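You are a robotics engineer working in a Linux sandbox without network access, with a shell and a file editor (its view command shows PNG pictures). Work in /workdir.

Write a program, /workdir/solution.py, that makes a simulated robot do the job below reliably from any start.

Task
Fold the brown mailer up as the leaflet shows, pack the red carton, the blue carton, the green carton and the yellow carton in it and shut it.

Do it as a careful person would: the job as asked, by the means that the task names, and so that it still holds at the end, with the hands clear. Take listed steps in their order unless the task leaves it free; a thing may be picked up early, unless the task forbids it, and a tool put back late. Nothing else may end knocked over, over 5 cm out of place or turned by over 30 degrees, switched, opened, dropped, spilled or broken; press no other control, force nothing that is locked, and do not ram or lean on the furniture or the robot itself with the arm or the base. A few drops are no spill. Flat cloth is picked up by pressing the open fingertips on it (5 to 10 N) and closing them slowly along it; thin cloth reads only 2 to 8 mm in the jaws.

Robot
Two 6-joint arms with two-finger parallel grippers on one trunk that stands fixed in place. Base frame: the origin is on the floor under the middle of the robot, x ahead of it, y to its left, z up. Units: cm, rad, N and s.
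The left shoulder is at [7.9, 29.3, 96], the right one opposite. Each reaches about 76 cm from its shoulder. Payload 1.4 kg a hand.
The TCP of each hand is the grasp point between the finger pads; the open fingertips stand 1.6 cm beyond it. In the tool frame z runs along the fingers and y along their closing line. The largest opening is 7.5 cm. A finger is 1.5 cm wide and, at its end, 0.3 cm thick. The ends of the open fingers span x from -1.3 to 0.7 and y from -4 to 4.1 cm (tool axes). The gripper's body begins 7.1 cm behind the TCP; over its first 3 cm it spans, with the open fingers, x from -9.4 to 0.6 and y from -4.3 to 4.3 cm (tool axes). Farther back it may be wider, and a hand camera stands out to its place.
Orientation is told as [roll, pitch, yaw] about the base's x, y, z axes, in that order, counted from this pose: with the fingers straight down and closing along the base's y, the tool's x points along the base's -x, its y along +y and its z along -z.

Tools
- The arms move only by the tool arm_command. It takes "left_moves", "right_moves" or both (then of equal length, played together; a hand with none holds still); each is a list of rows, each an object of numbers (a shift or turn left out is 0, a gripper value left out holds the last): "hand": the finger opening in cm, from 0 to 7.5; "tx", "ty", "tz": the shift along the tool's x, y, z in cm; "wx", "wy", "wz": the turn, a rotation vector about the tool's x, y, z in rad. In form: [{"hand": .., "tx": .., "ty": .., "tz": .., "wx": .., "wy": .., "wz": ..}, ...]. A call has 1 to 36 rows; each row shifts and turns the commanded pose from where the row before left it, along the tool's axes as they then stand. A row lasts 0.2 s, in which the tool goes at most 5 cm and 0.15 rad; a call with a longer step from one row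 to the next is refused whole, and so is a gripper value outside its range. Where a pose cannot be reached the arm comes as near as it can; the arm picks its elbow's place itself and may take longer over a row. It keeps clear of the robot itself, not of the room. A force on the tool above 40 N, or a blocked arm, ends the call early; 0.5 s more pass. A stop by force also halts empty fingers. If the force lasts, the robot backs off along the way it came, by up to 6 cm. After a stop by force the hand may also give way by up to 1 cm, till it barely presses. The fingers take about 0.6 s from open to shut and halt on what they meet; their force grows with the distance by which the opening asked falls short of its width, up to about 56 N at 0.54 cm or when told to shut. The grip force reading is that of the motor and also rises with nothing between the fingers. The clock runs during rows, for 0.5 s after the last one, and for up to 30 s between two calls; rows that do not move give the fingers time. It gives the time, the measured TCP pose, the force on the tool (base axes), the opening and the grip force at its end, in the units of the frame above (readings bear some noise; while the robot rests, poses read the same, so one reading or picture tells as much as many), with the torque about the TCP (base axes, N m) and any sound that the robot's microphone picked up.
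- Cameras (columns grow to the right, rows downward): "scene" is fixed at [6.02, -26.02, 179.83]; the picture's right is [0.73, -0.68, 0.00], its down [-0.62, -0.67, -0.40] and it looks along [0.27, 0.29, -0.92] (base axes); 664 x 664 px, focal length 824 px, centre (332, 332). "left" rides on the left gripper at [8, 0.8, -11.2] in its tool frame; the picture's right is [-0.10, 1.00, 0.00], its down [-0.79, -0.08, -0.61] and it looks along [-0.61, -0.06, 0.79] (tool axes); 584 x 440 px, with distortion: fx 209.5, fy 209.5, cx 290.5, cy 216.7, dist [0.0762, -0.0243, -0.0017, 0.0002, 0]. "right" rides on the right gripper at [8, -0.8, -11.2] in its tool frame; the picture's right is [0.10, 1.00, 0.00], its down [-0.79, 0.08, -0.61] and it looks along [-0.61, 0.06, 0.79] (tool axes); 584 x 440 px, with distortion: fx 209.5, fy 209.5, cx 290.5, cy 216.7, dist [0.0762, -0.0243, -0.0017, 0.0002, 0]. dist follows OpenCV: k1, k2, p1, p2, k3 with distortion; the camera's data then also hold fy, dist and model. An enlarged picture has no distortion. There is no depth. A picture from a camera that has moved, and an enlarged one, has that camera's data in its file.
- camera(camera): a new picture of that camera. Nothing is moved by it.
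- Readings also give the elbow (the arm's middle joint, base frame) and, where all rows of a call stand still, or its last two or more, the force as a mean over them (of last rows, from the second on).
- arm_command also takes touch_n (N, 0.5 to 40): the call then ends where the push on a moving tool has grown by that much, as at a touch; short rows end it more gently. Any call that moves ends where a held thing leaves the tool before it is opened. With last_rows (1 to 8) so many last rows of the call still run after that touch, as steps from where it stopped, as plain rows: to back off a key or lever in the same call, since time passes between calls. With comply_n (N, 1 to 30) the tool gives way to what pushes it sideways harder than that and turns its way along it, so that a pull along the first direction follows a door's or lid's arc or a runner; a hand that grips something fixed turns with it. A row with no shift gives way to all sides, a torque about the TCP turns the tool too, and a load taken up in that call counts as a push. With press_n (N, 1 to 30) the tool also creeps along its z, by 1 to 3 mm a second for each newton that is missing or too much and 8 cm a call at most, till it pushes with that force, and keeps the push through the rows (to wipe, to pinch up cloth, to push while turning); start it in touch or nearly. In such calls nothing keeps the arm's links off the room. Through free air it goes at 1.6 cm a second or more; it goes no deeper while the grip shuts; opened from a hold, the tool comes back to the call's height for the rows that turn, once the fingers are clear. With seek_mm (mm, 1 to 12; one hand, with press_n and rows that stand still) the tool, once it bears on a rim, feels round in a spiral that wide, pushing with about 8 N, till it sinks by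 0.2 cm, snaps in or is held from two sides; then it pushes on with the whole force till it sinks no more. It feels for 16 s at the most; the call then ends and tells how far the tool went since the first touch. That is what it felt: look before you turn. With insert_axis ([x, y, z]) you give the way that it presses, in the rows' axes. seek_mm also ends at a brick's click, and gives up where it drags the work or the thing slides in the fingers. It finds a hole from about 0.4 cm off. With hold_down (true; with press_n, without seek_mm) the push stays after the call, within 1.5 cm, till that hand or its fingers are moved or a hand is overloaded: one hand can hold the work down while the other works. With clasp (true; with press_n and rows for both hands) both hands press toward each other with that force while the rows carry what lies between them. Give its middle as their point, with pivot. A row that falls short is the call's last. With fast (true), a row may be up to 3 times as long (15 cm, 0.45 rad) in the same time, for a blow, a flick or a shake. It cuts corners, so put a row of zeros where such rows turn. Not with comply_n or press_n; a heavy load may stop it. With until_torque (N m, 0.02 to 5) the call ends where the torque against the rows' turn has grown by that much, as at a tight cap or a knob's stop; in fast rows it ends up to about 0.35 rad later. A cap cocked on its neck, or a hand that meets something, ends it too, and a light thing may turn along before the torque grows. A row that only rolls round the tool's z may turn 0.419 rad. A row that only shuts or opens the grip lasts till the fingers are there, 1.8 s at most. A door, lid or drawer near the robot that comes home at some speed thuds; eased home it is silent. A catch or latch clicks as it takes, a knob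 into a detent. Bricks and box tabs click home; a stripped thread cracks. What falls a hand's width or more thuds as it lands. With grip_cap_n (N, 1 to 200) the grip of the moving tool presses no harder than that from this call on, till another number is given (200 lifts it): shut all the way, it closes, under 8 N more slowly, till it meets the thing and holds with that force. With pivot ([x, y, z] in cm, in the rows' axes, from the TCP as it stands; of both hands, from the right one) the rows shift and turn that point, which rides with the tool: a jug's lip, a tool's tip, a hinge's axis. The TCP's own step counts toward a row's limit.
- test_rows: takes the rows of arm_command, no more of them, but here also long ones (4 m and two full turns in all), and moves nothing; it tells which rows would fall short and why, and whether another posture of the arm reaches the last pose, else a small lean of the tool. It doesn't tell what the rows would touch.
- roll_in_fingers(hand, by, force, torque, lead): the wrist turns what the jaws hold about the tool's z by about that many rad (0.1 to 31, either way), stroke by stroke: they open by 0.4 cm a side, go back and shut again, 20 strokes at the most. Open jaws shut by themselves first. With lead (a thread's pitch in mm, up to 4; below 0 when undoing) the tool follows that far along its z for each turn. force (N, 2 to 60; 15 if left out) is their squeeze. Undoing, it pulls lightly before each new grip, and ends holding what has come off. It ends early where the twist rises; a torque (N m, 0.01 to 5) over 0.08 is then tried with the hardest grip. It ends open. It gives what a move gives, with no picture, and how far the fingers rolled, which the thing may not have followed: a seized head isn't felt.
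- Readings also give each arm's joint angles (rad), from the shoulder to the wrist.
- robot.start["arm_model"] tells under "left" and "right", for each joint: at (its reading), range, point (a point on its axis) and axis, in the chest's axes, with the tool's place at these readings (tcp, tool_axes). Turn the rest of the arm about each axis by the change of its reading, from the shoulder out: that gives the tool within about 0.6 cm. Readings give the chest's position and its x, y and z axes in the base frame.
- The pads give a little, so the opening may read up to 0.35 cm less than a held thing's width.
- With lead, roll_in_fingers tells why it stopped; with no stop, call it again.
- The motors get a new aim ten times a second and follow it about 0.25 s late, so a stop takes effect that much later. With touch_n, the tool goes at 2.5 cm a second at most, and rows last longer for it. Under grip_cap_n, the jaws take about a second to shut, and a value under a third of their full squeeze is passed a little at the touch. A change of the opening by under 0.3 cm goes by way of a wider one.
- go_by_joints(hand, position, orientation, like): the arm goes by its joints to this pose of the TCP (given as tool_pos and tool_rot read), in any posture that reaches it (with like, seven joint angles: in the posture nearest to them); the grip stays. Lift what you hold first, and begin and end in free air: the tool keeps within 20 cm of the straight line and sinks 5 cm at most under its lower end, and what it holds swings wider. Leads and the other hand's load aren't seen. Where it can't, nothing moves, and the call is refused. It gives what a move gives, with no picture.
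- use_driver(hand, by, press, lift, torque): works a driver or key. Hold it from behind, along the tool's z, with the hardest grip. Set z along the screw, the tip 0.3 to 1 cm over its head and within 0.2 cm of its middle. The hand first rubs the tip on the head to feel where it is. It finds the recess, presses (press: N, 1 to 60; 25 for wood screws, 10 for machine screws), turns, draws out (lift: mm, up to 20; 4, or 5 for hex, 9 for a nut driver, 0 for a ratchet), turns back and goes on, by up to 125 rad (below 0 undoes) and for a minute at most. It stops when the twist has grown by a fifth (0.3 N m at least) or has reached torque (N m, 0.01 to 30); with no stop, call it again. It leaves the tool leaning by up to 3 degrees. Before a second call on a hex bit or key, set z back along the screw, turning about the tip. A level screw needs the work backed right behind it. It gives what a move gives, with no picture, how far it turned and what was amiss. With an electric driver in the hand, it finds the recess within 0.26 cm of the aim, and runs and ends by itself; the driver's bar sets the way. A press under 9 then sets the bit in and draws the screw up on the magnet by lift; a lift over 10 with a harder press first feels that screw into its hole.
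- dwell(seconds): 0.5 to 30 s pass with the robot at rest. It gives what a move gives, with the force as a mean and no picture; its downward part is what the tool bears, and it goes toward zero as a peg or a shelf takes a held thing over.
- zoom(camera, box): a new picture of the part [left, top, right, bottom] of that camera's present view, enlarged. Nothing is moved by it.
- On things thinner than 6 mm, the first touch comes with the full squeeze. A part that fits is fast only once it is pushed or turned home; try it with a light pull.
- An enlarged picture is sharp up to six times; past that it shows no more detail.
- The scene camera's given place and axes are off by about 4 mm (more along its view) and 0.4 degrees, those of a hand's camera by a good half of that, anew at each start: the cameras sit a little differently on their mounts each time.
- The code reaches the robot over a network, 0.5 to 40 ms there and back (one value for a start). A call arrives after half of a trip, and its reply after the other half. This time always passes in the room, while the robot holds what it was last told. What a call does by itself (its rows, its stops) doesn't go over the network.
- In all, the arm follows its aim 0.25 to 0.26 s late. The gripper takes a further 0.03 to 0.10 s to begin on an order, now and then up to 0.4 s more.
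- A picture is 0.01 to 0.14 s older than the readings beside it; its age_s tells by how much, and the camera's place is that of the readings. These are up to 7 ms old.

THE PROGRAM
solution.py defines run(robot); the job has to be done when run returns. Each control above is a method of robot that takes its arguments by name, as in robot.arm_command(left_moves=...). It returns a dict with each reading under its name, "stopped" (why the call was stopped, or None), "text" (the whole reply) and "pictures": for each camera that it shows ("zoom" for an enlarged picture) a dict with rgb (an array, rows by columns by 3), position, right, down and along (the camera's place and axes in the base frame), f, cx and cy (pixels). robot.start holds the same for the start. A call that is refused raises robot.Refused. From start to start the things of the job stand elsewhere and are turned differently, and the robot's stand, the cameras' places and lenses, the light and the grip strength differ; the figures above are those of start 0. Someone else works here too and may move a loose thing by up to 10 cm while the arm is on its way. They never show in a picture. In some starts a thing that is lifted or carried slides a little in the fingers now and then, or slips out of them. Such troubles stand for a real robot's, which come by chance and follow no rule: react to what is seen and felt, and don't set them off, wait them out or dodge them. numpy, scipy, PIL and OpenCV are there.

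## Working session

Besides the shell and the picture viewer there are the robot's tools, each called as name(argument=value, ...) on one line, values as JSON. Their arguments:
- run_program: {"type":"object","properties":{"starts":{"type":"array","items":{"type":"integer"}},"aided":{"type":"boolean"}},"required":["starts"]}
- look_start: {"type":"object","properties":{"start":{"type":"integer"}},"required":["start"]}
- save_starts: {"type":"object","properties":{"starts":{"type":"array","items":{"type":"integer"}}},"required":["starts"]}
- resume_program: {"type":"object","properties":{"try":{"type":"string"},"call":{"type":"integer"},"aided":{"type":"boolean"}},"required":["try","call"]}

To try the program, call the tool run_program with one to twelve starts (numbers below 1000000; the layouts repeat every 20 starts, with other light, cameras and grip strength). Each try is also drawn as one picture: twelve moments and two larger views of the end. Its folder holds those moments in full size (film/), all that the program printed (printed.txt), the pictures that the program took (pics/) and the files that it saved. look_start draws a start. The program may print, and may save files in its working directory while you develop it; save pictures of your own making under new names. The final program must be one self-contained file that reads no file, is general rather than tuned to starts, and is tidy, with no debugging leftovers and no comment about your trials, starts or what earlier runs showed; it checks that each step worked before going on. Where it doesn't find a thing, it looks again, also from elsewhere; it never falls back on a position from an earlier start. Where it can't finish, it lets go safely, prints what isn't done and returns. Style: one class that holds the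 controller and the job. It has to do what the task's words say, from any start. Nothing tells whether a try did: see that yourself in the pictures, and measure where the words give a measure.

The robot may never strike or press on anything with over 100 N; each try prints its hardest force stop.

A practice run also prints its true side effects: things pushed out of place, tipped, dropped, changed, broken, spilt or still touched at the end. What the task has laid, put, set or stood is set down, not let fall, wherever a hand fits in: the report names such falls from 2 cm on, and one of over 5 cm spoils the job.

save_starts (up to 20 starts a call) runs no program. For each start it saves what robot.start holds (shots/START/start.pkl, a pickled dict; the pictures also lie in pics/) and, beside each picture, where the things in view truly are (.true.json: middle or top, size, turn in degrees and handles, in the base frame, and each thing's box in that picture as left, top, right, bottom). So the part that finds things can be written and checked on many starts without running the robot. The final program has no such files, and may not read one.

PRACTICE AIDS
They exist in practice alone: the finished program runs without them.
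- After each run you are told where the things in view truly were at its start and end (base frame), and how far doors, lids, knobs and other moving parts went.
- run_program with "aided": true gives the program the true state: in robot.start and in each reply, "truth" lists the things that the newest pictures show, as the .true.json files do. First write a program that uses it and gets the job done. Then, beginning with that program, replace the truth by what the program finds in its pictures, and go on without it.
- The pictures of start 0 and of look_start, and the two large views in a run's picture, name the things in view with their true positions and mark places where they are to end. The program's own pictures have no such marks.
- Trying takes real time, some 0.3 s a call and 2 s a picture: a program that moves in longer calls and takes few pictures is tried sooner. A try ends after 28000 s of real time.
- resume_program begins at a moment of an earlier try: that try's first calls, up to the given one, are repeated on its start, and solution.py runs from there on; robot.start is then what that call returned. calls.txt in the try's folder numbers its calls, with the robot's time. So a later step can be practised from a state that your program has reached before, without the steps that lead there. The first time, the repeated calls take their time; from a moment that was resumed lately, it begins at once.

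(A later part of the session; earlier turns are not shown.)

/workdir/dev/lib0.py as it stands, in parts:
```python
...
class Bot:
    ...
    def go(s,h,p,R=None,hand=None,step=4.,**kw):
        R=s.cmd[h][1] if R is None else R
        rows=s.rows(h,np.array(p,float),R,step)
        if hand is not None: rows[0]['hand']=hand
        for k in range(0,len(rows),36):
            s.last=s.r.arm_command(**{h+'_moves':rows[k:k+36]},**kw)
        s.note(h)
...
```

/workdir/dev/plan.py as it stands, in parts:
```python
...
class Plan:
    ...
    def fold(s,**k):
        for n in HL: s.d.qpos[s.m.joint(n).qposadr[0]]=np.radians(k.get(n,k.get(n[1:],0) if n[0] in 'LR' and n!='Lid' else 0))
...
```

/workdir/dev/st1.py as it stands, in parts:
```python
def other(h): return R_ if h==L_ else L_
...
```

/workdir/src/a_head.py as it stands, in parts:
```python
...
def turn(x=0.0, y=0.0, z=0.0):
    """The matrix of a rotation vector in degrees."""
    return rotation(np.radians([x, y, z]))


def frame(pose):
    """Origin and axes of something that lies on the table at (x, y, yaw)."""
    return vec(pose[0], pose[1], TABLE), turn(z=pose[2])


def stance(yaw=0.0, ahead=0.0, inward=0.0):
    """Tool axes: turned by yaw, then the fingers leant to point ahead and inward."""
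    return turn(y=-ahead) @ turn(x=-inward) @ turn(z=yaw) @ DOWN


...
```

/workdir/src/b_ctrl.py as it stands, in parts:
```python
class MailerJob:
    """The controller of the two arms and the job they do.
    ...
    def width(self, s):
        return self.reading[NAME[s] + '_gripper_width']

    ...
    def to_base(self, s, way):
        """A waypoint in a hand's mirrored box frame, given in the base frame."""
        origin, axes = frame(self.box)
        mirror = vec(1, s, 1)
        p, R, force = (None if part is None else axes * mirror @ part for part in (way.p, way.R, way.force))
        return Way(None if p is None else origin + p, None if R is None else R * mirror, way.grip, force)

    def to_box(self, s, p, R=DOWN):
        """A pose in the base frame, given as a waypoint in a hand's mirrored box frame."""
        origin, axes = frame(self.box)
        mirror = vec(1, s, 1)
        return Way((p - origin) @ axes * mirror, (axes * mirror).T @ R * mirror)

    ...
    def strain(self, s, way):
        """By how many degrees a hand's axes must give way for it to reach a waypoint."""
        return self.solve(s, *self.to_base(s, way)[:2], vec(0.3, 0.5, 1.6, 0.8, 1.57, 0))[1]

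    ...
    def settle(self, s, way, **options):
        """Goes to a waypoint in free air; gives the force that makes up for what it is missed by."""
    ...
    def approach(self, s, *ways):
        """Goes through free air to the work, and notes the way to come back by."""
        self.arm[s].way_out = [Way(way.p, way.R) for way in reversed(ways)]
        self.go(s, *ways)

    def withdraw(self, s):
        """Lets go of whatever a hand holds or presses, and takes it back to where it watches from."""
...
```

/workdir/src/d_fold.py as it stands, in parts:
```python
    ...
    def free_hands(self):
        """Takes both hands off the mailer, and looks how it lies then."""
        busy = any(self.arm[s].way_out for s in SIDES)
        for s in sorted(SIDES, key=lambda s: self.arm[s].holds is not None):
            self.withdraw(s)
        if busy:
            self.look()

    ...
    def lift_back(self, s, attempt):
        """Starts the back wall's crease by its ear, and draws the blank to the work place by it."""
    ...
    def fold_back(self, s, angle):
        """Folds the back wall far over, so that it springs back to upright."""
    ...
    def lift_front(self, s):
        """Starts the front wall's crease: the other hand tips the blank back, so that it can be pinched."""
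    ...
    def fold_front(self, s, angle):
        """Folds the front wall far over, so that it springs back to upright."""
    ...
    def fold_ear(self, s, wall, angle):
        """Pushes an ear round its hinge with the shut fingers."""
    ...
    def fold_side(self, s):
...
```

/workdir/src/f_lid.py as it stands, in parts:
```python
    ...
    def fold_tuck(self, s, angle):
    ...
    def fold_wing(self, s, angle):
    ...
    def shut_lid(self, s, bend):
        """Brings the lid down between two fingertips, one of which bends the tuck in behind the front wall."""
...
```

```bash
cd /workdir/src; cat > e_pack.py <<'E'
    # ------------------------------------------------------------------ cartons

    def obstacles(self, but):
        """Blocks that a hand must keep out of: robot, leaflet, mailer and all cartons but one."""
        far = self.table[1, 0]
        blocks = [Block(vec(0, 0, 0), vec(36, 200, 13)), Block(vec(far + 11.5, 0, 0), vec(20, 200, 7)),
                  Block(vec(far + 14.5, 0, 0), vec(20, 200, 30))]
        blocks += [carton for colour, carton in self.cartons.items() if colour != but]
        if self.fold['back'] > 45:
            lid = self.box + (HALF_U - 0.4) * vec(cos(self.box[2]), sin(self.box[2]), 0)
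            blocks += [Block(self.box, vec(11.5, 19, 6.3)), Block(lid, vec(2.5, 25.5, 15)), Block(lid, vec(3.5, 16, 21))]
        return blocks

    def room(self, s, way, colour):
        """How far a hand at a waypoint is from everything but one carton."""
        p, R, grip, _ = self.to_base(s, way)
        points = p + hand_points(grip) @ R.T
        return min(gap(points, block) for block in self.obstacles(colour))

    def route(self, s, start, goal, colour):
        """Waypoints that take a hand to a goal, round the side of the mailer if need be."""
        def room(ways):
            return min(self.room(s, between(a, b, part), colour)
                       for a, b in zip([start] + ways, ways) for part in (0.2, 0.4, 0.6, 0.8, 1))
        routes = [[goal]] + [[way._replace(p=vec(way.p[0], max(way.p[1], v), way.p[2])) for way in (start, goal)] + [goal]
                             for v in (17, 20, 23, 26)]
        return max(routes, key=lambda ways: min(room(ways), 0.8))

    def grasps(self, s, colour, carton, packing):
        """The grasps by which a hand can take a carton, best first.  Only some will do for packing."""
        middle = self.to_box(s, frame(carton.pose)[0]).p + max(carton.size[2] - 1.15, 0.8) * Z
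        yaw = s * (carton.pose[2] - self.box[2])
        if packing:
            choices = product((0,), (20, 12, 28, 35), (0, 180))
        else:
            choices = product((0, 12, -12, 24, -24), (15, 30, 40, 46), (0, 180, 90, 270))
        for skew, lean, side in choices:
            across = carton.size[0 if side % 180 else 1]
            if across > 6 and abs(skew) > 15:
                continue
            R = turn(z=yaw + side + skew) @ stance(ahead=lean)
            for grip in (min(across + 2.6, 7.5), across + 1.2):
                way = Way(middle, R, grip)
                if self.room(s, way, colour) > 0.3 and self.strain(s, way) < (2 if packing else 5):
                    yield way
                    break

    def pick(self, s, colour, grasp):
        """Grasps a carton and lifts it a little."""
        above = grasp._replace(p=grasp.p + 5 * Z)
        self.approach(s, *self.route(s, self.aim(s)._replace(grip=7.5), above, colour))
        seen = self.cartons[colour]
        self.find_carton(colour, s)
        moved = self.cartons[colour].pose - seen.pose
        if np.linalg.norm(moved[:2]) > 1 or abs(sin(moved[2])) > 0.12:
            raise InterruptedError(f'the {colour} carton is not where it was')
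        grasp = grasp._replace(p=self.to_box(s, frame(self.cartons[colour].pose)[0]).p + grasp.p[2] * Z)
        self.go(s, grasp, step=1.2)
        self.go(s, Way(grip=0), wait=0.8, grip_cap_n=25)
        if self.width(s) < 1.5:
            raise InterruptedError(f'the fingers missed the {colour} carton')
        self.arm[s].holds = colour
        lifted = Way(grasp.p + 3 * Z, grasp.R, self.width(s))
        self.go(s, Way(lifted.p), step=1.2, carrying=True)
        return lifted

    def bring(self, s, colour, start, goal, *onward):
        """Carries a carton low over the table to a goal, and on through further waypoints."""
        ways = [Way(way.p, way.R) for way in (*self.route(s, start, goal._replace(grip=start.grip), colour), *onward)]
        self.go(s, *ways, step=2.5, carrying=True)

    def put_down(self, s, way):
        """Sets the held carton down and opens the fingers a little."""
        self.go(s, Way(way.p, way.R), step=0.7, carrying=True)
        self.go(s, Way(grip=min(self.width(s) + 0.85, 7.5)), wait=0.4, grip_cap_n=200)
        self.arm[s].holds = None

    def shift_carton(self, colour, spots):
        """Moves a carton to the first of some spots where it can be picked up well for packing."""
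        carton = self.cartons[colour]
        for s in self.hands_for(colour):
            grasp = next(self.grasps(s, colour, carton, False), None)
            for spot, spin in product(spots if grasp else (), (0, -30, 30, -60, 60, -90, 90)):
                there = Block(vec(*spot, carton.pose[2] + s * spin), carton.size)
                place = Way(self.to_box(s, frame(there.pose)[0]).p + (grasp.p[2] + 0.1) * Z,
                            turn(z=spin) @ grasp.R, grasp.grip)
                if (min(gap(block_points(there), block) for block in self.obstacles(colour)) > 1
                        and self.room(s, place, colour) > 0.3 and self.strain(s, place) < 3
                        and any(self.grasps(s, colour, there, True))):
                    self.bring(s, colour, self.pick(s, colour, grasp), place._replace(p=place.p + 3 * Z))
                    self.arm[s].way_out = [Way(place.p + 7 * Z)]
                    self.put_down(s, place)
                    self.cartons[colour] = there
                    return True
        return False

    def hands_for(self, colour):
        """Both hands, the one on a carton's side of the mailer first."""
        return SIDES if self.to_box(LEFT, frame(self.cartons[colour].pose)[0]).p[1] > 0 else SIDES[::-1]

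    def in_the_way(self, block, work):
        """Whether the blank would meet a block on its way to a work place, or the hands there."""
        points = block_points(block)
        poses = [self.box + part * (work - self.box) for part in (0.4, 0.7, 1)]
        blocks = [Block(pose, size) for pose in poses for size in (vec(10.6, 41.2, 3), vec(19, 26.5, 3))]
        return min(gap(points, other) for other in blocks + [Block(work, vec(7, 45, 3))]) < 0.5

    def choose_work_place(self):
        """Picks where to fold: well on the table, square to the robot and, if possible, clear of the cartons."""
        nearest = max(35.0, self.box[0] - 4.5)
        places = [vec(x, y, 0) for x in (nearest, nearest + 1.5)
                  for y in np.linspace(self.table[0, 1] + 17.5, self.table[1, 1] - 17.5, 15)]
        self.work = min(places, key=lambda place: place[0] + 0.05 * place[1] ** 2 + 0.1 * abs(place[1] - self.box[1])
                        + 4 * sum(self.in_the_way(carton, place) for carton in self.cartons.values()))

    def clear_away(self, colour):
        """Moves a carton out of the work place, to the nearest free spot."""
        carton, (origin, axes) = self.cartons[colour], frame(self.box)
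        blank = (origin + np.c_[OUTLINE, np.zeros(len(OUTLINE))] @ axes.T)[:, :2].astype('f4')
        spots = [vec(x, y) for x, y in product(*[np.arange(low + 2.5, high - 2.4, 1.0) for low, high in self.table.T])
                 if cv2.pointPolygonTest(blank, (x, y), True) < -4
                 and not self.in_the_way(Block(vec(x, y, 0), vec(6, 6, 2)), self.work)]
        return self.shift_carton(colour, sorted(spots, key=lambda spot: np.linalg.norm(spot - carton.pose[:2]))[:60])

    def is_packed(self, colour):
        """Whether a carton lies in the box, clear of where wings and tuck come down."""
        u, v, z = np.array([self.to_box(LEFT, p).p for p in block_points(self.cartons[colour])]).T
        return u.min() > -4.45 and u.max() < 5.5 and np.abs(v).max() < 7.45 and z.max() < 4

    def pack(self, colour):
        """Puts a carton in the next free quarter of the box, or first where it is easier to take."""
        carton = self.cartons[colour]
        for s in self.hands_for(colour):
            grasp = next(self.grasps(s, colour, carton, True), None)
            if grasp:
                break
        else:
            s = self.hands_for(colour)[0]
            spots = [self.to_base(s, Way(vec(u, v, 0))).p[:2] for v in (16, 18) for u in (0, -3, 3, 12)]
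            if not self.shift_carton(colour, spots):
                raise RuntimeError(f'the {colour} carton cannot be reached')
            return
        others = [self.to_box(s, frame(other.pose)[0]).p[:2] for name, other in self.cartons.items() if name != colour]
        u, v, ahead = max(((1.8, 3.5, 13), (-2.1, 3.5, -8), (1.8, -3.5, 13), (-2.1, -3.5, -8)),
                          key=lambda slot: min([2.5] + [np.linalg.norm(other - slot[:2]) for other in others]))
        lean = np.degrees(np.arccos(-grasp.R[2, 2]))
        level, R, low = stance(-90, 0, lean), stance(-90, ahead, lean), grasp.p[2]
        beside, over = Way(vec(-1.5, 15.5, low + 7.3), level), Way(vec(min(u, -0.3), v, low + 7.3), R)
        self.bring(s, colour, self.pick(s, colour, grasp), Way(vec(-1.5, 16.5, low + 3), level), beside, over)
        self.arm[s].way_out = [Way(vec(u, v, low) + 4 * turn(y=-ahead) @ Z), over, beside]
        self.settle(s, Way(vec(u - 0.03 * ahead, v, low + 2.9)), step=1.2, carrying=True)
        self.put_down(s, Way(vec(u, v, low + CARD + 0.35), R))
        self.cartons[colour] = Block(vec(*self.to_base(s, Way(vec(u, v, 0))).p[:2], self.box[2] + 90), carton.size)

E
cat > g_job.py <<'E'
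    # ------------------------------------------------------------------ the job

    def recover(self):
        """After trouble: lets go, lifts both hands clear and looks how things are."""
        for s in sorted(SIDES, key=lambda s: self.arm[s].holds is not None):
            self.withdraw(s)

    def until(self, what, done, action, s, *hinges, tries=4):
        """Repeats an action of one hand until a look at some hinges shows that it has worked."""
        for attempt in range(tries):
            if done():
                return
            try:
                action(attempt)
                self.withdraw(s)
            except InterruptedError as trouble:
                print(f'{what}: {trouble}')
                self.recover()
            self.look(*hinges)
        if not done():
            raise RuntimeError(f'{what} did not work')

    def set_crease(self, s, hinge, action, angle, least, wanted, most):
        """Bends a hinge to an angle, and farther each time, until it comes to rest at `least` or more."""
        def bend(attempt):
            nonlocal angle
            if attempt and self.fold[hinge] > least - 25:
                angle = min(angle + (wanted - self.fold[hinge]) / 0.62, most)
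            action(angle)
        name = hinge if isinstance(hinge, str) else f'{NAME[hinge[1]]} {hinge[0]}'
        self.until(f'folding the {name}', lambda: self.fold[hinge] >= least, bend, s, hinge)

    def prepare(self):
        self.survey()
        self.choose_work_place()
        for s in SIDES:
            self.withdraw(s)
        for colour in COLOURS:
            if self.in_the_way(self.cartons[colour], self.work):
                self.clear_away(colour)
                self.free_hands()

    def lead_hand(self):
        """The hand that gets at its back ear more easily."""
        def cost(s):
            pry = Way(vec(7.3, 15.5, 0.3), stance(inward=15), 4)
            return self.strain(s, pry) + self.to_base(s, pry).p[0] / 5 - 5 * min(self.room(s, pry, None), 1)
        return min(SIDES, key=cost)

    def raise_back(self):
        s = self.lead_hand()
        self.until('lifting the back wall', lambda: self.fold['back'] > 24,
                   lambda attempt: self.lift_back(s, attempt), s, 'back', ('back ear', s), tries=10)
        self.set_crease(s, 'back', lambda angle: self.fold_back(s, angle), 148, 84.5, 88, 160)

    def raise_front(self):
        s = LEFT if self.arm[LEFT].holds else RIGHT
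        self.until('lifting the front wall', lambda: self.fold['front'] > 30, lambda _: self.lift_front(s), s, 'front')
        self.set_crease(s, 'front', lambda angle: self.fold_front(s, angle), 148, 84.5, 88, 160)

    def fold_ears(self):
        for s, wall in product(SIDES, END):
            self.set_crease(s, (wall + ' ear', s), lambda angle: self.fold_ear(s, wall, angle), 138, 58, 75, 160)

    def fold_sides(self):
        for s in SIDES[::-1]:
            self.until(f'locking the {NAME[s]} wall', lambda: s in self.latched, lambda _: self.fold_side(s),
                       s, ('outer', s), ('top', s), ('inner', s), tries=6)

    def pack_cartons(self):
        self.free_hands()
        for _ in range(14):
            self.find_cartons()
            waiting = [colour for colour in COLOURS if not self.is_packed(colour)]
            if not waiting:
                return
            colour = min(waiting, key=lambda colour: self.cartons[colour].pose[0])
            try:
                self.pack(colour)
                self.free_hands()
            except InterruptedError as trouble:
                print(f'packing the {colour} carton: {trouble}')
                self.recover()
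                self.look()
        raise RuntimeError('the cartons could not all be packed')

    def fold_flaps(self):
        self.set_crease(LEFT, 'tuck', lambda angle: self.fold_tuck(LEFT, angle), 108, 50, 58, 125)
        for s in SIDES:
            self.set_crease(s, ('wing', s), lambda angle: self.fold_wing(s, angle), 146, 77, 83, 168)

    def shut(self):
        s = LEFT if self.box[1] > 0 else RIGHT
        self.until('shutting the lid', lambda: self.fold['lid'] > 85, lambda attempt: self.shut_lid(s, 116 + 4 * attempt),
                   s, 'lid', 'tuck')

    def steps(self):
        return [('find the mailer and the cartons', self.prepare), ('raise the back wall', self.raise_back),
                ('raise the front wall', self.raise_front), ('fold the ears in', self.fold_ears),
                ('lock the side walls', self.fold_sides), ('pack the cartons', self.pack_cartons),
                ('fold the wings and the tuck', self.fold_flaps), ('shut the lid', self.shut)]

    def run(self):
        steps = self.steps()
        try:
            while steps:
                steps[0][1]()
                steps.pop(0)
            print('The mailer is folded, packed and shut.')
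        except (RuntimeError, InterruptedError, self.robot.Refused) as trouble:
            print(f'Stopped: {trouble}. Not done: {", ".join(name for name, _ in steps)}.')
            self.recover()


def run(robot):
    MailerJob(robot).run()
E
```

```text
(no output)
```

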